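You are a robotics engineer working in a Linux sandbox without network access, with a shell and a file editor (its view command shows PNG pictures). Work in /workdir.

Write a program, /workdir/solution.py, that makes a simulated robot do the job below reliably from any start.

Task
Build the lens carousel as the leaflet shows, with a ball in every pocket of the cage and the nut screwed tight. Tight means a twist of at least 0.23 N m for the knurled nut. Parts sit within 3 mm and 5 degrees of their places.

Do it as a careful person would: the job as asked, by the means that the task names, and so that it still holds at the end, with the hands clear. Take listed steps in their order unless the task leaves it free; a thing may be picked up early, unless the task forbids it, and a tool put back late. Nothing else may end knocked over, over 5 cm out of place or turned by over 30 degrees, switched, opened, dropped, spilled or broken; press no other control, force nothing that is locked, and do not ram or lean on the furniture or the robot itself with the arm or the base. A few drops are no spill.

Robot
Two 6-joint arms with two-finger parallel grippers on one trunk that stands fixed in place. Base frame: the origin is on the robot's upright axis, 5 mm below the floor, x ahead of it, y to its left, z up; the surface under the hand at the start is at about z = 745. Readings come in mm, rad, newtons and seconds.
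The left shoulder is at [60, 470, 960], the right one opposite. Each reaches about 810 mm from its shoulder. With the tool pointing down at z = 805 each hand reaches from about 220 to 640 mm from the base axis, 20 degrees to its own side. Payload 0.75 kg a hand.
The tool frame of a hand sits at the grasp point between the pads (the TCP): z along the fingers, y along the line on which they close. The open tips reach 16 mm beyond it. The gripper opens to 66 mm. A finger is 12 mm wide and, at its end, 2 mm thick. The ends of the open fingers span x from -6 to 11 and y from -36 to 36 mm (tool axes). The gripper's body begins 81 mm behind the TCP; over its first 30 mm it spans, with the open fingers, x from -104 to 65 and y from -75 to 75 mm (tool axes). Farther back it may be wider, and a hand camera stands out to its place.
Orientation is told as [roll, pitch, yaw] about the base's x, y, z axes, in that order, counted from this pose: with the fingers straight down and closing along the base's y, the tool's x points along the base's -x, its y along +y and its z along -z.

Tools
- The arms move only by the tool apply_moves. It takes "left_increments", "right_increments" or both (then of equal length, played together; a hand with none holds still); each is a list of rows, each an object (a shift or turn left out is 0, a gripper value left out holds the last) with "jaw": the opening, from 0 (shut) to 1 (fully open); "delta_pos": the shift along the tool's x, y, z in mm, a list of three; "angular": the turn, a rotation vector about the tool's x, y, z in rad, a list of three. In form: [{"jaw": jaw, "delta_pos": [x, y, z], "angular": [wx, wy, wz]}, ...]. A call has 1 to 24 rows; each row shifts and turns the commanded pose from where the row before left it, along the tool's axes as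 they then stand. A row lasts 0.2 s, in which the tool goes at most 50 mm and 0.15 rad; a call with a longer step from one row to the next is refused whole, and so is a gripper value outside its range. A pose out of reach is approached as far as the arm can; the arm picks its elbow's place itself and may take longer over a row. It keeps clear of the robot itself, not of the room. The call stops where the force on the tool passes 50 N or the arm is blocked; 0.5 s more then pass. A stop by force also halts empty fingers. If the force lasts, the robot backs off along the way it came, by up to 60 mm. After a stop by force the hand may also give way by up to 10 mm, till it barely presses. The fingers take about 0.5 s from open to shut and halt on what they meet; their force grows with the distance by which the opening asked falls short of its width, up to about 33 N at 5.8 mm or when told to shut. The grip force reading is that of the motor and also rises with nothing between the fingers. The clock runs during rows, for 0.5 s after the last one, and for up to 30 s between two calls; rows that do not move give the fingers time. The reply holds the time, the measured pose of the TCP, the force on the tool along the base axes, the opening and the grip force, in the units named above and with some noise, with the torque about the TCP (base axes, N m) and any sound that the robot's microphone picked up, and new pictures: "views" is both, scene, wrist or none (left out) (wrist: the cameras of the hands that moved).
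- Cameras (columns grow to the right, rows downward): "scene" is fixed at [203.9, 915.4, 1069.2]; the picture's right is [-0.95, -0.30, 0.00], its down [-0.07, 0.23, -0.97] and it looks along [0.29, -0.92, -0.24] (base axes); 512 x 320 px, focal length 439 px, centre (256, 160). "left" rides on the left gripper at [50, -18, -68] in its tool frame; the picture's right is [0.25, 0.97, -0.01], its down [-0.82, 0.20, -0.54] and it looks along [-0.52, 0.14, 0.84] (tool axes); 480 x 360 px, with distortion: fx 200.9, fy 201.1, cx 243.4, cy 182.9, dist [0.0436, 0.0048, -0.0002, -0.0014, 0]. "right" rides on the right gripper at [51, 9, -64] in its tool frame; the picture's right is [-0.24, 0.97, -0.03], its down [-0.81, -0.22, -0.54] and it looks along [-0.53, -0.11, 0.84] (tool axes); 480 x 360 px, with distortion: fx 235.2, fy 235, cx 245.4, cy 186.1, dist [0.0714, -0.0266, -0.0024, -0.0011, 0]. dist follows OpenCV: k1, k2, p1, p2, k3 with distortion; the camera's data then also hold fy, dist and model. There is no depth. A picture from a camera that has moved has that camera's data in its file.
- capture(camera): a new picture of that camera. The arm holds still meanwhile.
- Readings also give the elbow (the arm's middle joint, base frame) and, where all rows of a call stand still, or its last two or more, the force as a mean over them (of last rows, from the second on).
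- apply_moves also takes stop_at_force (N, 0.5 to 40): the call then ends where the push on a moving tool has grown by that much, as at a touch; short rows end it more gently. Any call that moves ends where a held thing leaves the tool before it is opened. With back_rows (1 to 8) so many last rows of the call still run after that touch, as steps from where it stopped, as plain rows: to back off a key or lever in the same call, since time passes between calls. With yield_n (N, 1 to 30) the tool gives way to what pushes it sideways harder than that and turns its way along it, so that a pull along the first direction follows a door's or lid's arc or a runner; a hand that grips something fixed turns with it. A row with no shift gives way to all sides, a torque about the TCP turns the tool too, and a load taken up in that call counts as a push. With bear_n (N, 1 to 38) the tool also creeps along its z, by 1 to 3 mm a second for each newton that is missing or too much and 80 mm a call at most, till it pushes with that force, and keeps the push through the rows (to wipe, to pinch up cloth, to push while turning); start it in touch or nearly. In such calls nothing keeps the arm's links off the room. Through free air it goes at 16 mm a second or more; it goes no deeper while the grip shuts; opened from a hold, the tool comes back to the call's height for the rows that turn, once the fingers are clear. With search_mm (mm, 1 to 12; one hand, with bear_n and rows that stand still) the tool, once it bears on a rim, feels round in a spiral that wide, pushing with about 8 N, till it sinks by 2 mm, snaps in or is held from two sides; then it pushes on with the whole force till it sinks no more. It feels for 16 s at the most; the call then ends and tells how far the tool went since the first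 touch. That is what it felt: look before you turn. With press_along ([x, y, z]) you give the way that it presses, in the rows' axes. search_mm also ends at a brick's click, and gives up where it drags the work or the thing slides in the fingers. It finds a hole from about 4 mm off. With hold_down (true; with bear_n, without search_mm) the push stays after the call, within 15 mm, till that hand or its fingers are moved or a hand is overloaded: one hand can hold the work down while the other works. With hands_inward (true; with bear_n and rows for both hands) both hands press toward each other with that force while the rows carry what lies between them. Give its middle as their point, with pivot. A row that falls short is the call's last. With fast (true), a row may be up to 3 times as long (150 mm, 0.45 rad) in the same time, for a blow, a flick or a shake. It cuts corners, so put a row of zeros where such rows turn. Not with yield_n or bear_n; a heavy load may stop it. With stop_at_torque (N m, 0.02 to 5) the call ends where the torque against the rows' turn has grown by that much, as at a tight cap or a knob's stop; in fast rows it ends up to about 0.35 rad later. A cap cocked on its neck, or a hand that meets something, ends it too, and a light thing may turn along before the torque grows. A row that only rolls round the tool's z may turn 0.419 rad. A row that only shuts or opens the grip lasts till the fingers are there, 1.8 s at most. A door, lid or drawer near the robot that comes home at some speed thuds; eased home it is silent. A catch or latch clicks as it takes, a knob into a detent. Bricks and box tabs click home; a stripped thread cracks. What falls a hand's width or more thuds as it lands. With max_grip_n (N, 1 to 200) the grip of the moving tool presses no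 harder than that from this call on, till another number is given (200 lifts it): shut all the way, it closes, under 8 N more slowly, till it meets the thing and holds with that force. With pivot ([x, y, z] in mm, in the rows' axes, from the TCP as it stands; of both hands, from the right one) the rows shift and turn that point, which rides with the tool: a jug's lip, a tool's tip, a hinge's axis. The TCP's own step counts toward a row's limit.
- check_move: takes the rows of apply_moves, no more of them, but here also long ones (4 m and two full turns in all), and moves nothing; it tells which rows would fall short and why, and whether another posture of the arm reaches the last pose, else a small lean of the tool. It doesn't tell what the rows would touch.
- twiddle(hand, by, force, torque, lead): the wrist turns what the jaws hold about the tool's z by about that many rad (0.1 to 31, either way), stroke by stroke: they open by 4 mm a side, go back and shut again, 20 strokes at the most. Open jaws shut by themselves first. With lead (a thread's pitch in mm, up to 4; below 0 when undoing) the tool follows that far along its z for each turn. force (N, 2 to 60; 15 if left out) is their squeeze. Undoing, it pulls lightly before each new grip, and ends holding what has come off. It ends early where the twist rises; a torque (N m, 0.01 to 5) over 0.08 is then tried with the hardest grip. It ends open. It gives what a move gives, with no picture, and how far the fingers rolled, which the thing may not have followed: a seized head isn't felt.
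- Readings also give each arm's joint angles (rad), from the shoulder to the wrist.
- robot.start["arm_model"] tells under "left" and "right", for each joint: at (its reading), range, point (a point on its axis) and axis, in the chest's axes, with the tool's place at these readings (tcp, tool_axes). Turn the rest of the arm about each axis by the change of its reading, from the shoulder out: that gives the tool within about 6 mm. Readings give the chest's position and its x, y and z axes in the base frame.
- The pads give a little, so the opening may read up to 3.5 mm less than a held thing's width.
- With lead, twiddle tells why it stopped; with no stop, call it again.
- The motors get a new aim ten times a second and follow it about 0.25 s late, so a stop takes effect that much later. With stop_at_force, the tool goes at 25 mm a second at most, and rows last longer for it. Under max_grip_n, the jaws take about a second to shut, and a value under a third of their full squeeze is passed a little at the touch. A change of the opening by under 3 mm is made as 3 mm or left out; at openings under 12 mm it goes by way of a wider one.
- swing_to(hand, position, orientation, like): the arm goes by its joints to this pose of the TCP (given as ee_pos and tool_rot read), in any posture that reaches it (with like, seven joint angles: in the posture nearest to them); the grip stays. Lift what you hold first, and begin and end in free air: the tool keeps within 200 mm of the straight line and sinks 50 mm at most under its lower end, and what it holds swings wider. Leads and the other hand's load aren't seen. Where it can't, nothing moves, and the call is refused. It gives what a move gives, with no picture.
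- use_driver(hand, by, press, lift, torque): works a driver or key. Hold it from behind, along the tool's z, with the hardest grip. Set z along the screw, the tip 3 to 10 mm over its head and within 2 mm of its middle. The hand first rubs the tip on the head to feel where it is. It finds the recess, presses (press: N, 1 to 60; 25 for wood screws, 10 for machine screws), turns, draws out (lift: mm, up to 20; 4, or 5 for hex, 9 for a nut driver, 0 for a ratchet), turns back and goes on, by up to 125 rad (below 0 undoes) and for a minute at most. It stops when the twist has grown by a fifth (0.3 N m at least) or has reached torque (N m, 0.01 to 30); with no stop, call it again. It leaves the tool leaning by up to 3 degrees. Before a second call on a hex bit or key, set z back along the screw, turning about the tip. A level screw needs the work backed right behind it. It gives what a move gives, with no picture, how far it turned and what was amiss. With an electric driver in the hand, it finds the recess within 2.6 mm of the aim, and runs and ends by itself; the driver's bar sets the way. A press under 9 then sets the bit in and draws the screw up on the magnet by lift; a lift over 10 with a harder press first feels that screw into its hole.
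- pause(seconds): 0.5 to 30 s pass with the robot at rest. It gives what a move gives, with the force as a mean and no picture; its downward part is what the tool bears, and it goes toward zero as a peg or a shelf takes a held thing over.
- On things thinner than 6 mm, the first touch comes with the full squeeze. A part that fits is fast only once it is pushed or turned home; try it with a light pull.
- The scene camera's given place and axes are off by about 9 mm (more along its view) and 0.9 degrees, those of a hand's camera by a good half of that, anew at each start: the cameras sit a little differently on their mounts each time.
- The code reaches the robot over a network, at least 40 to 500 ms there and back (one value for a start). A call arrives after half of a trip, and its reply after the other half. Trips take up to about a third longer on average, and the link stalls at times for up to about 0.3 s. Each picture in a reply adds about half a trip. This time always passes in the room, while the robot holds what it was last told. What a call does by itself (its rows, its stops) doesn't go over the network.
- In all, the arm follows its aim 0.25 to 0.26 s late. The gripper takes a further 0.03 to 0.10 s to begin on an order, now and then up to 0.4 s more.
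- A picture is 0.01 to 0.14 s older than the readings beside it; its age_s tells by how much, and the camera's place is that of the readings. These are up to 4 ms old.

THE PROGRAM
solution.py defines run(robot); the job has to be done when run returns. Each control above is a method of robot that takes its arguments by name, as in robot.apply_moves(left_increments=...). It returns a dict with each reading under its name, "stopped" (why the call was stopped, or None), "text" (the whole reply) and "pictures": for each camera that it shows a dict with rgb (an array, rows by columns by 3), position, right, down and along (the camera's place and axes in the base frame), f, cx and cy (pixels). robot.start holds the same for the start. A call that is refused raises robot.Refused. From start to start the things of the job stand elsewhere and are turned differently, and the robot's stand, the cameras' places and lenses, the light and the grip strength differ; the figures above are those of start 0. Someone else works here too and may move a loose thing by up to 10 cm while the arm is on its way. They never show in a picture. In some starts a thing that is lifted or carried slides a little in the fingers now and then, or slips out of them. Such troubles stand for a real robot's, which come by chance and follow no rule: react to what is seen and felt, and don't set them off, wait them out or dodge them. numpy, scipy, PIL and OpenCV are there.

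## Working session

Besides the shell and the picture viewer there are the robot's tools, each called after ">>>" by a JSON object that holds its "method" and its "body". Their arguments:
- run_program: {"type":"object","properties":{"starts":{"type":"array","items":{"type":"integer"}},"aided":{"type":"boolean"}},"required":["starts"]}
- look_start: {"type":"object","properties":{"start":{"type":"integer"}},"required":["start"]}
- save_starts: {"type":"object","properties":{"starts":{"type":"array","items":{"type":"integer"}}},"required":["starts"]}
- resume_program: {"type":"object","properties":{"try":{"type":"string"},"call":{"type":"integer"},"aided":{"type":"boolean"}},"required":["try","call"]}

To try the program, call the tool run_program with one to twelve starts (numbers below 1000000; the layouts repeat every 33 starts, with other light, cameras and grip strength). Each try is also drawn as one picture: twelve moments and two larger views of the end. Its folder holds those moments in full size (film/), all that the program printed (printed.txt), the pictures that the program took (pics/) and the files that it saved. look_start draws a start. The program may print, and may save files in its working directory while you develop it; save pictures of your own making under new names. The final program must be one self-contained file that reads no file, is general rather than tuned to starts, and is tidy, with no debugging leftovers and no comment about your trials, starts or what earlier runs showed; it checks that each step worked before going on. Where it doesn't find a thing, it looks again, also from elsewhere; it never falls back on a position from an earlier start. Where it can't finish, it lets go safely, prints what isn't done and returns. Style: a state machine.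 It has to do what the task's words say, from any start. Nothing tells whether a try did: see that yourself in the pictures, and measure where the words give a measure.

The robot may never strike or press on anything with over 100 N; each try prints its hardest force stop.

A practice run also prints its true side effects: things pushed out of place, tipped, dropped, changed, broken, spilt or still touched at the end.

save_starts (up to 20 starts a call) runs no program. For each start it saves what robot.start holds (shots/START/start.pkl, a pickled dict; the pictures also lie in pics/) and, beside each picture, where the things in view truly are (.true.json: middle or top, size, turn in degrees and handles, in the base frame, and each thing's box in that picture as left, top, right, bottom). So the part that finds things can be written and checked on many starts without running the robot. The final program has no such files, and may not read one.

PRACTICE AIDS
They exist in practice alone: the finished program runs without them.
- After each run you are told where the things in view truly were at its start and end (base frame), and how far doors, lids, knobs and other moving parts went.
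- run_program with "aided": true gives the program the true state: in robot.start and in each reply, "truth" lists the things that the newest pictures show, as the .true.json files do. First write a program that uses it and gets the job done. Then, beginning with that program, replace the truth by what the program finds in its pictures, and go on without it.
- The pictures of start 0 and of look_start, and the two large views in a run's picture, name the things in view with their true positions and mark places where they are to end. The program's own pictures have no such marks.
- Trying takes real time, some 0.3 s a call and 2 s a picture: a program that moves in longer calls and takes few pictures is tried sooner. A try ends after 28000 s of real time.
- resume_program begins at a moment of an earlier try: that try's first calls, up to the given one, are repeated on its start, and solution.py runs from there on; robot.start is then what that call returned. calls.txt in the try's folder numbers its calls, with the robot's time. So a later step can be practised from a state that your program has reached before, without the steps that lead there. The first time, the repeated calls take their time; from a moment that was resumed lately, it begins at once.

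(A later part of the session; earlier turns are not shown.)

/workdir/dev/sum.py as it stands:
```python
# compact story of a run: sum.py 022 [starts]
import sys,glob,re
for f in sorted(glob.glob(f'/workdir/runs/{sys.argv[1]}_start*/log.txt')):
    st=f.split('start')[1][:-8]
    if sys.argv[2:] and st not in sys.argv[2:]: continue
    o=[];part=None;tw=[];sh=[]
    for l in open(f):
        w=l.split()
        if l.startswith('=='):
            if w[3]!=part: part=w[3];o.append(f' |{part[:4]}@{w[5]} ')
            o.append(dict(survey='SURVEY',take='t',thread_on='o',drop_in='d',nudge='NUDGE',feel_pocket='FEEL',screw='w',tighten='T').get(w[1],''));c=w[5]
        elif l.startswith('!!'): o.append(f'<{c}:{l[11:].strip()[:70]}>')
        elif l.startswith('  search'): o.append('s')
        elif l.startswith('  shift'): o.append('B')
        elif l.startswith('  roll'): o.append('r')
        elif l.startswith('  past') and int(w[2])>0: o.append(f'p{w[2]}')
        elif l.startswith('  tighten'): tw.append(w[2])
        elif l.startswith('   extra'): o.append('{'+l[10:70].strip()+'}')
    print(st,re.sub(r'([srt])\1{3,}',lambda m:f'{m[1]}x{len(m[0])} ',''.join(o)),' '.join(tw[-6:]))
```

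>>> {"method": "run_program", "body": {"starts": [49,52,53,54,55,56,57,58,59,60,61,62], "aided": true}}

```text
start 49: the program ran to its end; ended at 1183 s after 787 calls; force stops 0; side effects: none; picture: runs/023_start49/film.png
truly, at the start (base frame, mm): spindle base middle [522.0, 19.0, 782.0], turned -83.0 degrees; grooved race middle [527.0, -189.0, 761.0], turned -84.0 degrees; bronze bush middle [368.0, -320.0, 771.0], turned 112.0 degrees; ball cage middle [585.0, -336.0, 756.0], turned -100.0 degrees; steel ball middle [347.0, 391.0, 758.0], turned 91.0 degrees; steel ball middle [358.0, 338.0, 758.0], turned 155.0 degrees; steel ball middle [363.0, 278.0, 758.0], turned -55.0 degrees; steel ball middle [347.0, 244.0, 762.0], turned -86.0 degrees; steel ball middle [355.0, 185.0, 758.0], turned -111.0 degrees; steel ball middle [395.0, 165.0, 762.0], turned -86.0 degrees; steel ball middle [552.0, 194.0, 758.0], turned -84.0 degrees; steel ball middle [587.0, 226.0, 758.0], turned 66.0 degrees; steel ball middle [342.0, 133.0, 749.0], turned -85.0 degrees; thrust disc middle [390.0, -186.0, 756.0], turned -149.0 degrees; acacia platter middle [476.0, 304.0, 763.0], turned -40.0 degrees; knurled nut middle [309.0, -348.0, 751.0], turned 65.0 degrees
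truly, at the end (base frame, mm): spindle base middle [414.0, 50.0, 782.0], turned -97.0 degrees; grooved race middle [414.0, 50.0, 761.0], turned -92.0 degrees; acacia platter middle [414.0, 49.0, 792.0], turned -69.0 degrees; brass washer middle [414.0, 49.0, 808.0], turned 52.0 degrees; knurled nut middle [414.0, 50.0, 817.0], turned 2.0 degrees; platter board middle [452.0, 279.0, 750.0], turned -86.0 degrees; bearing board middle [455.0, -255.0, 753.0], turned -90.0 degrees
The carousel is built and the nut is tight.

start 52: the program ran to its end; ended at 1097 s after 721 calls; force stops 0; side effects: none; picture: runs/023_start52/film.png
truly, at the start (base frame, mm): spindle base middle [460.0, 116.0, 793.0], turned -85.0 degrees; grooved race middle [477.0, -69.0, 770.0], turned 81.0 degrees; bronze bush middle [394.0, -190.0, 781.0], turned -175.0 degrees; ball cage middle [554.0, -242.0, 765.0], turned -39.0 degrees; steel ball middle [337.0, 515.0, 772.0], turned -93.0 degrees; steel ball middle [336.0, 296.0, 767.0], turned 175.0 degrees; steel ball middle [519.0, 260.0, 767.0], turned -20.0 degrees; steel ball middle [363.0, 386.0, 767.0], turned -31.0 degrees; steel ball middle [322.0, 346.0, 767.0], turned -65.0 degrees; steel ball middle [339.0, 466.0, 773.0], turned 144.0 degrees; steel ball middle [439.0, 237.0, 758.0], turned -58.0 degrees; steel ball middle [570.0, 315.0, 767.0], turned -118.0 degrees; steel ball middle [462.0, 294.0, 767.0], turned 32.0 degrees; thrust disc middle [339.0, -71.0, 765.0], turned -162.0 degrees; acacia platter middle [473.0, 417.0, 772.0], turned 139.0 degrees; brass washer middle [377.0, -252.0, 767.0], turned 118.0 degrees
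truly, at the end (base frame, mm): spindle base middle [449.0, 120.0, 793.0], turned -91.0 degrees; grooved race middle [450.0, 120.0, 770.0], turned 135.0 degrees; ball cage middle [450.0, 121.0, 780.0], turned 12.0 degrees; acacia platter middle [450.0, 120.0, 804.0], turned 97.0 degrees; brass washer middle [449.0, 120.0, 820.0], turned 74.0 degrees; knurled nut middle [449.0, 120.0, 830.0], turned -157.0 degrees; platter board middle [446.0, 396.0, 758.0], turned -93.0 degrees; bearing board middle [413.0, -140.0, 761.0], turned -87.0 degrees
The carousel is built and the nut is tight.

start 53: the program ran to its end; ended at 1170 s after 717 calls; force stops 0; side effects: none; picture: runs/023_start53/film.png
truly, at the start (base frame, mm): spindle base middle [501.0, 70.0, 778.0], turned -96.0 degrees; grooved race middle [551.0, -127.0, 756.0], turned -79.0 degrees; bronze bush middle [485.0, -206.0, 767.0], turned 19.0 degrees; ball cage middle [658.0, -268.0, 750.0], turned 42.0 degrees; steel ball middle [294.0, 268.0, 753.0], turned 102.0 degrees; steel ball middle [286.0, 236.0, 759.0], turned -9.0 degrees; steel ball middle [335.0, 157.0, 753.0], turned -158.0 degrees; steel ball middle [241.0, 377.0, 759.0], turned 88.0 degrees; steel ball middle [271.0, 201.0, 753.0], turned -44.0 degrees; steel ball middle [441.0, 233.0, 753.0], turned -119.0 degrees; steel ball middle [532.0, 222.0, 753.0], turned 104.0 degrees; steel ball middle [399.0, 188.0, 758.0], turned 165.0 degrees; steel ball middle [439.0, 190.0, 753.0], turned -164.0 degrees; thrust disc middle [415.0, -155.0, 751.0], turned 145.0 degrees; acacia platter middle [395.0, 330.0, 758.0], turned 129.0 degrees; brass washer middle [478.0, -322.0, 754.0], turned 84.0 degrees
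truly, at the end (base frame, mm): spindle base middle [440.0, 71.0, 778.0], turned -94.0 degrees; grooved race middle [439.0, 71.0, 756.0], turned -43.0 degrees; ball cage middle [439.0, 72.0, 766.0], turned 78.0 degrees; acacia platter middle [439.0, 71.0, 789.0], turned 105.0 degrees; brass washer middle [439.0, 71.0, 804.0], turned 49.0 degrees; knurled nut middle [440.0, 71.0, 814.0], turned 93.0 degrees; platter board middle [379.0, 302.0, 745.0], turned -73.0 degrees; bearing board middle [496.0, -210.0, 748.0], turned -78.0 degrees
The carousel is built and the nut is tight.

start 54: the program ran to its end; ended at 958 s after 773 calls; force stops 0; side effects: none; picture: runs/023_start54/film.png
truly, at the start (base frame, mm): spindle base middle [465.0, 47.0, 785.0], turned -73.0 degrees; grooved race middle [509.0, -148.0, 765.0], turned -105.0 degrees; bronze bush middle [604.0, -271.0, 766.0], turned 169.0 degrees; ball cage middle [521.0, -281.0, 761.0], turned 96.0 degrees; steel ball middle [315.0, 300.0, 762.0], turned -3.0 degrees; steel ball middle [465.0, 194.0, 762.0], turned 8.0 degrees; steel ball middle [330.0, 270.0, 762.0], turned -96.0 degrees; steel ball middle [417.0, 141.0, 754.0], turned -178.0 degrees; steel ball middle [350.0, 150.0, 762.0], turned -92.0 degrees; steel ball middle [530.0, 253.0, 762.0], turned -108.0 degrees; steel ball middle [438.0, 206.0, 762.0], turned 77.0 degrees; steel ball middle [336.0, 182.0, 767.0], turned 71.0 degrees; steel ball middle [523.0, 236.0, 762.0], turned 12.0 degrees; thrust disc middle [387.0, -160.0, 760.0], turned 162.0 degrees; acacia platter middle [428.0, 313.0, 766.0], turned -173.0 degrees; brass washer middle [423.0, -319.0, 762.0], turned 92.0 degrees
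truly, at the end (base frame, mm): spindle base middle [416.0, 50.0, 785.0], turned -72.0 degrees; grooved race middle [416.0, 50.0, 765.0], turned -110.0 degrees; acacia platter middle [416.0, 49.0, 794.0], turned 165.0 degrees; brass washer middle [416.0, 50.0, 809.0], turned 168.0 degrees; knurled nut middle [416.0, 50.0, 818.0], turned -112.0 degrees; platter board middle [413.0, 287.0, 754.0], turned -72.0 degrees; bearing board middle [452.0, -219.0, 757.0], turned -86.0 degrees
The carousel is built and the nut is tight.

start 55: the program ran to its end; ended at 1142 s after 739 calls; force stops 0; side effects: none; picture: runs/023_start55/film.png
truly, at the start (base frame, mm): spindle base middle [466.0, 51.0, 777.0], turned -77.0 degrees; grooved race middle [577.0, -143.0, 754.0], turned 92.0 degrees; bronze bush middle [513.0, -244.0, 765.0], turned 44.0 degrees; ball cage middle [701.0, -343.0, 749.0], turned 154.0 degrees; steel ball middle [435.0, 224.0, 750.0], turned 45.0 degrees; steel ball middle [334.0, 168.0, 750.0], turned 101.0 degrees; steel ball middle [292.0, 371.0, 750.0], turned 97.0 degrees; steel ball middle [313.0, 315.0, 750.0], turned 142.0 degrees; steel ball middle [316.0, 203.0, 750.0], turned 154.0 degrees; steel ball middle [353.0, 182.0, 755.0], turned -79.0 degrees; steel ball middle [395.0, 213.0, 750.0], turned -109.0 degrees; steel ball middle [316.0, 262.0, 750.0], turned 99.0 degrees; steel ball middle [521.0, 220.0, 757.0], turned -22.0 degrees; thrust disc middle [441.0, -187.0, 748.0], turned 5.0 degrees; acacia platter middle [421.0, 343.0, 755.0], turned -55.0 degrees; brass washer middle [522.0, -358.0, 751.0], turned 116.0 degrees
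truly, at the end (base frame, mm): spindle base middle [454.0, 68.0, 777.0], turned -85.0 degrees; grooved race middle [453.0, 68.0, 754.0], turned 122.0 degrees; ball cage middle [453.0, 68.0, 764.0], turned -178.0 degrees; acacia platter middle [453.0, 68.0, 788.0], turned -97.0 degrees; brass washer middle [454.0, 68.0, 805.0], turned 117.0 degrees; knurled nut middle [454.0, 68.0, 815.0], turned -132.0 degrees; platter board middle [400.0, 316.0, 741.0], turned -79.0 degrees; bearing board middle [531.0, -239.0, 745.0], turned -73.0 degrees
The carousel is built and the nut is tight.

start 56: the program did not end by itself; ended at 688 s after 539 calls; force stops 0; side effects: table platter is still touched; picture: runs/023_start56/film.png
truly, at the start (base frame, mm): spindle base middle [526.0, 97.0, 790.0], turned -84.0 degrees; grooved race middle [511.0, -74.0, 768.0], turned -72.0 degrees; bronze bush middle [344.0, -285.0, 779.0], turned -13.0 degrees; ball cage middle [546.0, -293.0, 762.0], turned 77.0 degrees; steel ball middle [419.0, 438.0, 765.0], turned -162.0 degrees; steel ball middle [431.0, 415.0, 770.0], turned -93.0 degrees; steel ball middle [472.0, 415.0, 765.0], turned -89.0 degrees; steel ball middle [412.0, 313.0, 765.0], turned -31.0 degrees; steel ball middle [618.0, 254.0, 765.0], turned 75.0 degrees; steel ball middle [653.0, 243.0, 765.0], turned 111.0 degrees; steel ball middle [525.0, 219.0, 765.0], turned -98.0 degrees; steel ball middle [454.0, 258.0, 765.0], turned -119.0 degrees; steel ball middle [640.0, 210.0, 765.0], turned -117.0 degrees; thrust disc middle [375.0, -87.0, 763.0], turned 148.0 degrees; acacia platter middle [562.0, 368.0, 770.0], turned 158.0 degrees; brass washer middle [420.0, -256.0, 766.0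], turned 66.0 degrees
truly, at the end (base frame, mm): spindle base middle [430.0, 85.0, 790.0], turned -86.0 degrees; grooved race middle [430.0, 85.0, 768.0], turned -93.0 degrees; bronze bush middle [431.0, 85.0, 793.0], turned -30.0 degrees; ball cage middle [431.0, 85.0, 778.0], turned 115.0 degrees; thrust disc middle [430.0, 86.0, 791.0], turned 163.0 degrees; acacia platter middle [431.0, 88.0, 865.0], turned 123.0 degrees; brass washer middle [419.0, -254.0, 766.0], turned 66.0 degrees; knurled nut middle [330.0, -166.0, 765.0], turned 160.0 degrees; bearing board middle [448.0, -147.0, 760.0], turned -85.0 degrees; platter board middle [535.0, 349.0, 757.0], turned -93.0 degrees; carousel leaflet middle [763.0, 106.0, 881.0], turned -105.0 degrees

start 57: the program ran to its end; ended at 1011 s after 717 calls; force stops 0; side effects: none; picture: runs/023_start57/film.png
truly, at the start (base frame, mm): spindle base middle [456.0, 43.0, 787.0], turned -90.0 degrees; grooved race middle [478.0, -189.0, 765.0], turned -97.0 degrees; bronze bush middle [307.0, -270.0, 776.0], turned -125.0 degrees; ball cage middle [490.0, -361.0, 761.0], turned -108.0 degrees; steel ball middle [562.0, 193.0, 762.0], turned 117.0 degrees; steel ball middle [430.0, 423.0, 762.0], turned -70.0 degrees; steel ball middle [445.0, 222.0, 762.0], turned -127.0 degrees; steel ball middle [388.0, 402.0, 762.0], turned 78.0 degrees; steel ball middle [332.0, 249.0, 767.0], turned -101.0 degrees; steel ball middle [339.0, 206.0, 762.0], turned -33.0 degrees; steel ball middle [595.0, 201.0, 753.0], turned 56.0 degrees; steel ball middle [427.0, 153.0, 753.0], turned -134.0 degrees; steel ball middle [475.0, 207.0, 762.0], turned 29.0 degrees; thrust disc middle [343.0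, -150.0, 760.0], turned 42.0 degrees; acacia platter middle [485.0, 320.0, 767.0], turned 7.0 degrees; brass washer middle [320.0, -327.0, 763.0], turned -91.0 degrees
truly, at the end (base frame, mm): spindle base middle [443.0, 63.0, 787.0], turned -90.0 degrees; grooved race middle [442.0, 63.0, 765.0], turned -50.0 degrees; ball cage middle [442.0, 64.0, 775.0], turned -64.0 degrees; acacia platter middle [443.0, 63.0, 798.0], turned -31.0 degrees; brass washer middle [443.0, 62.0, 814.0], turned -109.0 degrees; knurled nut middle [443.0, 63.0, 823.0], turned 34.0 degrees; platter board middle [456.0, 304.0, 754.0], turned -101.0 degrees; bearing board middle [388.0, -236.0, 757.0], turned -107.0 degrees
The carousel is built and the nut is tight.

start 58: the program ran to its end; ended at 998 s after 745 calls; force stops 0; side effects: none; picture: runs/023_start58/film.png
truly, at the start (base frame, mm): spindle base middle [524.0, 30.0, 784.0], turned -62.0 degrees; grooved race middle [613.0, -174.0, 762.0], turned -92.0 degrees; bronze bush middle [536.0, -265.0, 773.0], turned 152.0 degrees; ball cage middle [637.0, -316.0, 757.0], turned 76.0 degrees; steel ball middle [358.0, 372.0, 759.0], turned 40.0 degrees; steel ball middle [395.0, 216.0, 759.0], turned -20.0 degrees; steel ball middle [333.0, 163.0, 759.0], turned 177.0 degrees; steel ball middle [531.0, 257.0, 759.0], turned -58.0 degrees; steel ball middle [481.0, 204.0, 759.0], turned 20.0 degrees; steel ball middle [431.0, 163.0, 765.0], turned 57.0 degrees; steel ball middle [404.0, 273.0, 759.0], turned -100.0 degrees; steel ball middle [560.0, 262.0, 759.0], turned 99.0 degrees; steel ball middle [372.0, 326.0, 759.0], turned 79.0 degrees; thrust disc middle [473.0, -201.0, 757.0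], turned 26.0 degrees; acacia platter middle [536.0, 373.0, 764.0], turned -79.0 degrees; brass washer middle [535.0, -372.0, 759.0], turned 112.0 degrees
truly, at the end (base frame, mm): spindle base middle [430.0, 44.0, 784.0], turned -52.0 degrees; grooved race middle [430.0, 45.0, 762.0], turned -69.0 degrees; acacia platter middle [430.0, 45.0, 795.0], turned -121.0 degrees; brass washer middle [429.0, 44.0, 811.0], turned 143.0 degrees; knurled nut middle [430.0, 44.0, 821.0], turned -152.0 degrees; platter board middle [432.0, 286.0, 750.0], turned -86.0 degrees; bearing board middle [554.0, -259.0, 753.0], turned -79.0 degrees
The carousel is built and the nut is tight.

start 59: the program ran to its end; ended at 1088 s after 669 calls; force stops 0; side effects: none; picture: runs/023_start59/film.png
truly, at the start (base frame, mm): spindle base middle [456.0, 29.0, 785.0], turned -112.0 degrees; grooved race middle [479.0, -173.0, 762.0], turned 64.0 degrees; bronze bush middle [228.0, -300.0, 774.0], turned 49.0 degrees; ball cage middle [332.0, -139.0, 757.0], turned 27.0 degrees; steel ball middle [559.0, 147.0, 759.0], turned 120.0 degrees; steel ball middle [421.0, 346.0, 759.0], turned 15.0 degrees; steel ball middle [420.0, 412.0, 759.0], turned -116.0 degrees; steel ball middle [377.0, 285.0, 764.0], turned -101.0 degrees; steel ball middle [398.0, 232.0, 759.0], turned 88.0 degrees; steel ball middle [525.0, 189.0, 759.0], turned 178.0 degrees; steel ball middle [526.0, 142.0, 759.0], turned -5.0 degrees; steel ball middle [575.0, 189.0, 759.0], turned 18.0 degrees; steel ball middle [605.0, 173.0, 759.0], turned -178.0 degrees; thrust disc middle [444.0, -317.0, 756.0], turned -101.0 degrees; acacia platter middle [532.0, 311.0, 764.0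], turned -57.0 degrees; brass washer middle [323.0, -330.0, 759.0], turned -108.0 degrees
truly, at the end (base frame, mm): spindle base middle [429.0, 60.0, 785.0], turned -101.0 degrees; grooved race middle [429.0, 60.0, 762.0], turned 117.0 degrees; ball cage middle [429.0, 60.0, 772.0], turned 31.0 degrees; acacia platter middle [428.0, 59.0, 797.0], turned -87.0 degrees; brass washer middle [429.0, 60.0, 814.0], turned -128.0 degrees; knurled nut middle [429.0, 60.0, 824.0], turned -29.0 degrees; bearing board middle [388.0, -228.0, 753.0], turned -102.0 degrees; platter board middle [501.0, 294.0, 750.0], turned -101.0 degrees
The carousel is built and the nut is tight.

start 60: the program ran to its end; ended at 1261 s after 747 calls; force stops 0; side effects: none; picture: runs/023_start60/film.png
truly, at the start (base frame, mm): spindle base middle [443.0, 14.0, 781.0], turned -113.0 degrees; grooved race middle [493.0, -155.0, 759.0], turned 92.0 degrees; bronze bush middle [403.0, -267.0, 770.0], turned 25.0 degrees; ball cage middle [572.0, -301.0, 754.0], turned 136.0 degrees; steel ball middle [345.0, 397.0, 756.0], turned 84.0 degrees; steel ball middle [357.0, 343.0, 761.0], turned -93.0 degrees; steel ball middle [372.0, 277.0, 756.0], turned 109.0 degrees; steel ball middle [543.0, 195.0, 756.0], turned 59.0 degrees; steel ball middle [368.0, 205.0, 756.0], turned -2.0 degrees; steel ball middle [499.0, 236.0, 756.0], turned -160.0 degrees; steel ball middle [443.0, 163.0, 761.0], turned -94.0 degrees; steel ball middle [587.0, 249.0, 756.0], turned 155.0 degrees; steel ball middle [590.0, 165.0, 756.0], turned 179.0 degrees; thrust disc middle [359.0, -160.0, 754.0], turned 51.0 degrees; acacia platter middle [502.0, 392.0, 761.0], turned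 108.0 degrees; brass washer middle [394.0, -332.0, 757.0], turned 111.0 degrees
truly, at the end (base frame, mm): spindle base middle [406.0, 54.0, 781.0], turned -115.0 degrees; grooved race middle [407.0, 53.0, 759.0], turned 79.0 degrees; ball cage middle [406.0, 54.0, 769.0], turned 176.0 degrees; acacia platter middle [407.0, 54.0, 791.0], turned 65.0 degrees; brass washer middle [406.0, 54.0, 807.0], turned 165.0 degrees; knurled nut middle [406.0, 54.0, 816.0], turned -109.0 degrees; platter board middle [464.0, 274.0, 748.0], turned -94.0 degrees; bearing board middle [427.0, -229.0, 751.0], turned -87.0 degrees
The carousel is built and the nut is tight.

start 61: the program ran to its end; ended at 987 s after 731 calls; force stops 0; side effects: none; picture: runs/023_start61/film.png
truly, at the start (base frame, mm): spindle base middle [472.0, 37.0, 775.0], turned -85.0 degrees; grooved race middle [464.0, -173.0, 753.0], turned 84.0 degrees; bronze bush middle [309.0, -216.0, 764.0], turned 147.0 degrees; ball cage middle [485.0, -376.0, 746.0], turned 4.0 degrees; steel ball middle [415.0, 433.0, 750.0], turned -84.0 degrees; steel ball middle [374.0, 392.0, 750.0], turned 124.0 degrees; steel ball middle [400.0, 381.0, 750.0], turned 15.0 degrees; steel ball middle [342.0, 308.0, 750.0], turned -58.0 degrees; steel ball middle [370.0, 229.0, 750.0], turned 118.0 degrees; steel ball middle [523.0, 219.0, 750.0], turned -105.0 degrees; steel ball middle [579.0, 222.0, 750.0], turned -149.0 degrees; steel ball middle [474.0, 223.0, 750.0], turned 64.0 degrees; steel ball middle [635.0, 260.0, 740.0], turned 125.0 degrees; thrust disc middle [325.0, -127.0, 747.0], turned 159.0 degrees; acacia platter middle [518.0, 335.0, 755.0], turned 161.0 degrees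; brass washer middle [297.0, -309.0, 750.0], turned -125.0 degrees
truly, at the end (base frame, mm): spindle base middle [437.0, 63.0, 775.0], turned -104.0 degrees; grooved race middle [436.0, 63.0, 753.0], turned 137.0 degrees; ball cage middle [437.0, 63.0, 763.0], turned -16.0 degrees; acacia platter middle [437.0, 62.0, 786.0], turned 69.0 degrees; brass washer middle [436.0, 63.0, 803.0], turned -59.0 degrees; knurled nut middle [437.0, 63.0, 813.0], turned 44.0 degrees; platter board middle [484.0, 320.0, 741.0], turned -103.0 degrees; bearing board middle [369.0, -215.0, 744.0], turned -108.0 degrees
The carousel is built and the nut is tight.

start 62: the program ran to its end; ended at 1187 s after 669 calls; force stops 0; side effects: none; picture: runs/023_start62/film.png
truly, at the start (base frame, mm): spindle base middle [453.0, 92.0, 777.0], turned -90.0 degrees; grooved race middle [549.0, -98.0, 754.0], turned -97.0 degrees; bronze bush middle [370.0, -300.0, 766.0], turned 133.0 degrees; ball cage middle [620.0, -310.0, 749.0], turned 48.0 degrees; steel ball middle [265.0, 439.0, 751.0], turned 150.0 degrees; steel ball middle [261.0, 410.0, 756.0], turned -79.0 degrees; steel ball middle [287.0, 352.0, 751.0], turned 160.0 degrees; steel ball middle [309.0, 240.0, 751.0], turned 23.0 degrees; steel ball middle [290.0, 265.0, 756.0], turned -79.0 degrees; steel ball middle [494.0, 287.0, 751.0], turned 26.0 degrees; steel ball middle [392.0, 266.0, 751.0], turned -123.0 degrees; steel ball middle [414.0, 282.0, 751.0], turned -179.0 degrees; steel ball middle [535.0, 381.0, 751.0], turned 132.0 degrees; thrust disc middle [408.0, -117.0, 748.0], turned 124.0 degrees; acacia platter middle [413.0, 397.0, 756.0], turned 169.0 degrees; brass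 washer middle [457.0, -300.0, 751.0], turned -90.0 degrees
truly, at the end (base frame, mm): spindle base middle [451.0, 91.0, 777.0], turned -91.0 degrees; grooved race middle [452.0, 90.0, 754.0], turned -116.0 degrees; ball cage middle [451.0, 91.0, 764.0], turned 89.0 degrees; acacia platter middle [452.0, 92.0, 789.0], turned 136.0 degrees; brass washer middle [451.0, 90.0, 805.0], turned -25.0 degrees; knurled nut middle [451.0, 91.0, 816.0], turned -157.0 degrees; platter board middle [391.0, 369.0, 742.0], turned -79.0 degrees; bearing board middle [488.0, -183.0, 745.0], turned -84.0 degrees
The carousel is built and the nut is tight.
```

```bash
cd /workdir && python dev/sum.py 023 2>&1 | cut -c1-220 | head -150; tail -30 runs/023_start56/log.txt | cut -c1-250; ls runs/023_start56; free -m
```

```text
49  |None@1 SURVEY |race@39 Bto<76:stopped in row 3 (right hand): the held thing left the tool; the comma>sto |bush@131 to |cage@161 to |ball@198 tdtdtdtdtdtdtdtdtssststd |disc@477 to |plat@517 to |wash@557 to |nut@590 t
52  |None@1 SURVEY |race@39 to |bush@76 to |cage@113 to |ball@151 tdtdtdtdtdtdtdtdtd |disc@406 to |plat@439 to |wash@472 top1 |nut@507 to |[]@541 wwrx8 wT 0.42 0.44 0.43 0.44 0.45 0.44
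53  |None@1 SURVEY |race@39 Bto |bush@97 top1 |cage@130 to |ball@165 tdtdtdtdtdtdtdtdtd |disc@405 top1 |plat@443 to |wash@478 top1 |nut@510 to |[]@538 wwrx8 wT 0.37 0.45 0.4 0.42 0.39 0.45
54  |None@1 SURVEY |race@39 Bt<64:stopped in row 3 (right hand): the held thing left the tool; the comma>sto |bush@129 top1 |cage@163 top1 |ball@200 tdtdtdtdtdtdtdtdststd |disc@451 to<468:stopped in row 3 (right hand): t
55  |None@1 SURVEY |race@39 Btop2 |bush@95 to |cage@124 to |ball@162 tdFEELtdtdtdtdtdtdtdtd |disc@421 to |plat@455 to |wash@492 to |nut@526 top2 |[]@559 wwrx7 wT 0.26 0.31 0.3 0.35 0.27 0.41
56  |None@1 SURVEY |race@39 Bt<64:the race is not in the fingers>to |bush@123 top1 |cage@152 to |ball@188 tdtdtdtdstdstdssstdtdstsx7 td |disc@494 to |plat@525 to 
57  |None@1 SURVEY |race@39 Bto |bush@99 to |cage@132 to |ball@166 tdtdtdtdtdtdtdtdssstd |disc@422 to |plat@456 to |wash@491 to |nut@521 sstop2 |[]@559 wwrx8 wT 0.31 0.42 0.44 0.38 0.34 0.5
58  |None@1 SURVEY |race@39 Bto |bush@102 to |cage@133 top1 |ball@170 tdtdtdtdtdtdttdtdststd |disc@444 top1 |plat@482 to |wash@521 to |nut@553 top1 |[]@586 wwrx7 BwT 0.36 0.39 0.4 0.46 0.39 0.52
59  |None@1 SURVEY |race@39 Bto |bush@99 to |cage@129 to |ball@163 tdtdtdtdtdtdtdtdtd |disc@420 to |plat@457 to |wash@500 to |nut@533 top2 |[]@564 wwrx8 wT 0.16 0.31 0.48
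60  |None@1 SURVEY |race@39 Bto |bush@100 top1 |cage@131 to |ball@168 tdtdtdtdtdtdttdsstdsstst<404:the ball is not in the fingers>td |disc@447 to |plat@485 to |wash@525 top1 |nut@557 top1 |[]@592 wwrx7 wT 0.39 0.47 0.42 
61  |None@1 SURVEY |race@39 B<43:the fingers do not get down beside the base>BBto |bush@124 to |cage@153 t<153:stopped in row 4 (right hand): the held thing left the tool; the comma>sto |ball@213 tdtdtdtdtdtdtdtdsstd |di
62  |None@1 SURVEY |race@39 to |bush@84 top1 |cage@116 to |ball@155 tdtdtdtdtdtdtdtdtd |disc@405 to |plat@441 to |wash@476 to |nut@506 top1 |[]@538 wwrx8 wT 0.31 0.35 0.41 0.43 0.35 0.47
   mv l [427.4  81.8 821.2] e [-0.7 -0.7  2. ] trim [ 0.9 -1.9  8.1] F [-1.7, 2.1, -1.3] 26.4
   mv l [427.4  81.8 810.2] e [-1.   0.   0.7] trim [ 1.1 -1.6  7.4] F [0.5, -0.1, -1.7] 26.4
  past disc 0 [-0.7 -0.7 -5.3] [(431, 85, 807, 0, 163)] [(430, 85, 749, 0, -86)]
   mv l [426.4  81.8 797. ] e [-0.9  0.3 -0.3] trim [ 1.1 -1.6  7.4] F [0.5, -0.2, -1.0] 26.4
   mv l [425.6  82.1 790.5] e [-0.1  0.1 -0.4] trim [ 1.5 -1.7  7.4] F [-0.1, 0.2, -0.4] 26.4
  lowered True [-2.   0.4  2. ]
   mv l [424.9  81.7 847. ] e [ 2.1 -1.2  3.3] trim [ 1.5 -1.8  7.4] F [0.3, 0.1, -2.3] 35.4
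== inspect left disc 663.2 520
   mv l [382.1  85.2 862.2] e [-0.1 -1.6  1.1] trim [ 0.1 -0.9  5. ] F [-3.8, 2.9, -0.5] 66.0
   mv l [425.8 126.4 862.2] e [4.2 2.7 1.5] trim [0.1 0.2 4.3] F [-2.4, 2.8, -0.7] 66.0
  stack [424.   84.4 746. ] moved [ 0.  -0.2 -1. ] 0.82 [(430, 85, 749, 0, -86)]
  seat? disc [-1.3  0.8  1.2] 1.02 0.71 0.93 [(430, 86, 785, 0, 163)]
== fetch_base left platter 668.8 525
== choose left platter 668.8 525
  costs [inf, -0.03]
== take left platter 668.8 525
   mv l [521.4 345.1 850.7] e [-2.3 -2.4 -2.7] trim [-2.8 -1.7  3.2] F [5.6, -0.8, -0.7] 66.0
   mv l [533.4 403.9 850.7] e [-1.7 -0.8 -2.2] trim [-1.2 -0.   5.1] F [-1.8, 0.1, 1.4] 66.0
  close platter [555.7 368.  752.3] d [-0.7 -0.6  1. ] 0.63 0.76 lead 0.77 [(563, 368, 758, 0, 158)]
  plan 0.0 [-20.3   0.  100. ]
   mv l [555.9 368.  794. ] e [-2.  -5.9  0.8] trim [-0.   0.6  6.7] F [-3.3, 0.9, 1.6] 60.0
   mv l [555.9 368.  782. ] e [ 0.6 -1.1  0.5] trim [1.3 4.7 6.1] F [-4.1, 1.0, 0.6] 60.0
   mv l [555.9 368.  765.4] e [ 0.7 -0.3  0.3] trim [1.1 5.1 5.9] F [0.3, -0.7, 2.1] 60.0
  grip platter -1.16 e [-0.1 -0.  -0.4]
   mv l [555.9 368.  795.4] e [-2.2  0.8 -6.3] trim [0.9 5.3 5.9] F [1.1, 0.2, -5.5] 42.5
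  load platter [ 0.2 -0.1  1.1] at [ 0.1 -0.1 13.7] tilt 1.16 score 0.71 [552.8 368.8 775.4] [(559, 369, 780, 1, 158)]
== thread_on left platter 681.5 536
   mv l [553.3 368.8 837.7] e [ 0.7  1.3 -0.9] trim [ 2.4  4.7 10.3] F [2.8, -0.4, -4.1] 42.5
   mv l [424.2  84.4 860.1] e [0.7 2.8 2.4] trim [ 2.   3.8 11. ] F [-4.0, 3.2, -2.2] 42.5
  load platter [ 0.2 -0.2 -0.1] at [ 0.3 -0.3 13.6] tilt 1.4 score 0.7 [425.   87.5 849. ] [(431, 88, 849, 2, 123)]
calls.txt
film
film.png
log.txt
pics
printed.txt
solution.py
               total        used        free      shared  buff/cache   available
Mem:            3984         381        3355          13         483        3603
Swap:              0           0           0
```

```bash
cd /workdir && dmesg 2>/dev/null | tail -5; cat /sys/fs/cgroup/memory.events 2>/dev/null; cat /sys/fs/cgroup/memory.peak 2>/dev/null; cat /sys/fs/cgroup/memory.max 2>/dev/null; cat runs/023_start56/printed.txt; tail -5 runs/023_start56/calls.txt | cut -c1-300; tail -3 runs/021_start44/calls.txt | cut -c1-300; tail -5 runs/021_start44/log.txt | cut -c1-200; ls -la --time-style=full-iso runs/023_start*/log.txt runs/021_start*/log.txt; df -h /workdir; cat dev/head.py
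```

```text
535 681.5 s apply_moves
536 683.0 s apply_moves
537 686.2 s apply_moves
538 687.0 s apply_moves
539 687.9 s apply_moves
35 63.2 s apply_moves
36 65.3 s apply_moves
37 66.3 s apply_moves
   mv l [452.6 115.1 937.1] e [-1.3  1.5 -7.6] trim [-0.2 -1.3 -0.2] F [-3.9, 3.8, -1.0] 66.0
   mv l [366.5  35.3 954.6] e [-1.2 -2.9  0.5] trim [ 0.8 -2.4  5.2] F [-0.5, 1.1, -2.1] 66.0
   mv l [275.5 118.5 970.8] e [ 4.1 -1.3  1.9] trim [ 1.6 -0.4  4.8] F [2.1, -4.1, 0.9] 66.0
mount left [-0.3  2.9 -0.5  0.5  0.6 -0.7] 0.06 0.92
calib [-1.3 -0.3 -0.3  3.3  5.7 -3.7  3.   1.3  1.2  1.3 -0.3  0.4 -3.4  0.4 -0.2 -3.  -1.3 -1.2] [(302, 201), (359, 73), (658, 417)] 0.89
-rw-r--r-- 1 agent agent  82098 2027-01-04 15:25:31.818171467 +0000 runs/021_start33/log.txt
-rw-r--r-- 1 agent agent  52575 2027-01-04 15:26:40.369096398 +0000 runs/021_start34/log.txt
-rw-r--r-- 1 agent agent  55423 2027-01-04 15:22:37.077623181 +0000 runs/021_start35/log.txt
-rw-r--r-- 1 agent agent 125099 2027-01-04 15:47:49.729686982 +0000 runs/021_start36/log.txt
-rw-r--r-- 1 agent agent  70689 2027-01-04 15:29:40.081641023 +0000 runs/021_start37/log.txt
-rw-r--r-- 1 agent agent 151612 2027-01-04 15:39:03.664809674 +0000 runs/021_start41/log.txt
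-rw-r--r-- 1 agent agent   2045 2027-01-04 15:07:31.049584966 +0000 runs/021_start44/log.txt
-rw-r--r-- 1 agent agent  60841 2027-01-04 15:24:36.451223165 +0000 runs/021_start45/log.txt
-rw-r--r-- 1 agent agent  61240 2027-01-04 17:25:27.501934053 +0000 runs/023_start49/log.txt
-rw-r--r-- 1 agent agent  54166 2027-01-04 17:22:59.677927818 +0000 runs/023_start52/log.txt
-rw-r--r-- 1 agent agent  53806 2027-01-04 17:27:20.329938812 +0000 runs/023_start53/log.txt
-rw-r--r-- 1 agent agent  60549 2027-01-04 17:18:34.561916636 +0000 runs/023_start54/log.txt
-rw-r--r-- 1 agent agent  56714 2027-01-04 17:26:03.493935572 +0000 runs/023_start55/log.txt
-rw-r--r-- 1 agent agent  46564 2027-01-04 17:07:17.269888069 +0000 runs/023_start56/log.txt
-rw-r--r-- 1 agent agent  54801 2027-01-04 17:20:13.329920802 +0000 runs/023_start57/log.txt
-rw-r--r-- 1 agent agent  58608 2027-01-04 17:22:27.445926459 +0000 runs/023_start58/log.txt
-rw-r--r-- 1 agent agent  54616 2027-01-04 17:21:00.253922781 +0000 runs/023_start59/log.txt
-rw-r--r-- 1 agent agent  57421 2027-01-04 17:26:50.565937557 +0000 runs/023_start60/log.txt
-rw-r--r-- 1 agent agent  58973 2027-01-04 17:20:59.489922749 +0000 runs/023_start61/log.txt
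-rw-r--r-- 1 agent agent  53352 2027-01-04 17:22:56.045927665 +0000 runs/023_start62/log.txt
Filesystem      Size  Used Avail Use% Mounted on
/dev/vda        252G   11G   71G  13% /


import pickle as _pk, time as _tm
np.set_printoptions(precision=1, suppress=True, linewidth=200, legacy="1.25")
_LOG = open('log.txt', 'w'); _CALLS = []; _T = {}
def log(*a): print(*[round(float(x), 2) if isinstance(x, (float, np.floating)) else x for x in a], file=_LOG, flush=True)
def truth(n): return [(*map(int, t['centre'][:2]), int(t['foot_top_z'][0]) if t['tilt'] < 3 else int(t['centre'][2]), t['tilt'], int(t['yaw'])) for t in _T.get('t', []) if t['name'].endswith(n)]
class _Spy:
    def __init__(s, r): s._r = r; s.start = r.start; s.Refused = r.Refused; _CALLS.append(('start', {}, r.start))
    def __getattr__(s, n):
        def f(**k):
            o = getattr(s._r, n)(**k); _CALLS.append((n, k, {a: b for a, b in o.items() if a != 'text'}))
            if o.get('truth'): _T['t'] = o['truth']
            x = {a: b for a, b in o.items() if not a.startswith(('left_', 'right_', 'chest', 't', 'pict', 'stop')) and 'joints allow' not in a and b}
            if x: log('   extra', x)
            if n == 'capture': log('   pic', len(_CALLS) - 1)
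            return o
        return f
_run = run
def run(robot):
    t = _tm.time()
    try: _run(_Spy(robot))
    finally:
        log('real', _tm.time() - t, 'cpu', _tm.process_time()); _pk.dump(_CALLS, open('log.pkl', 'wb'))
```

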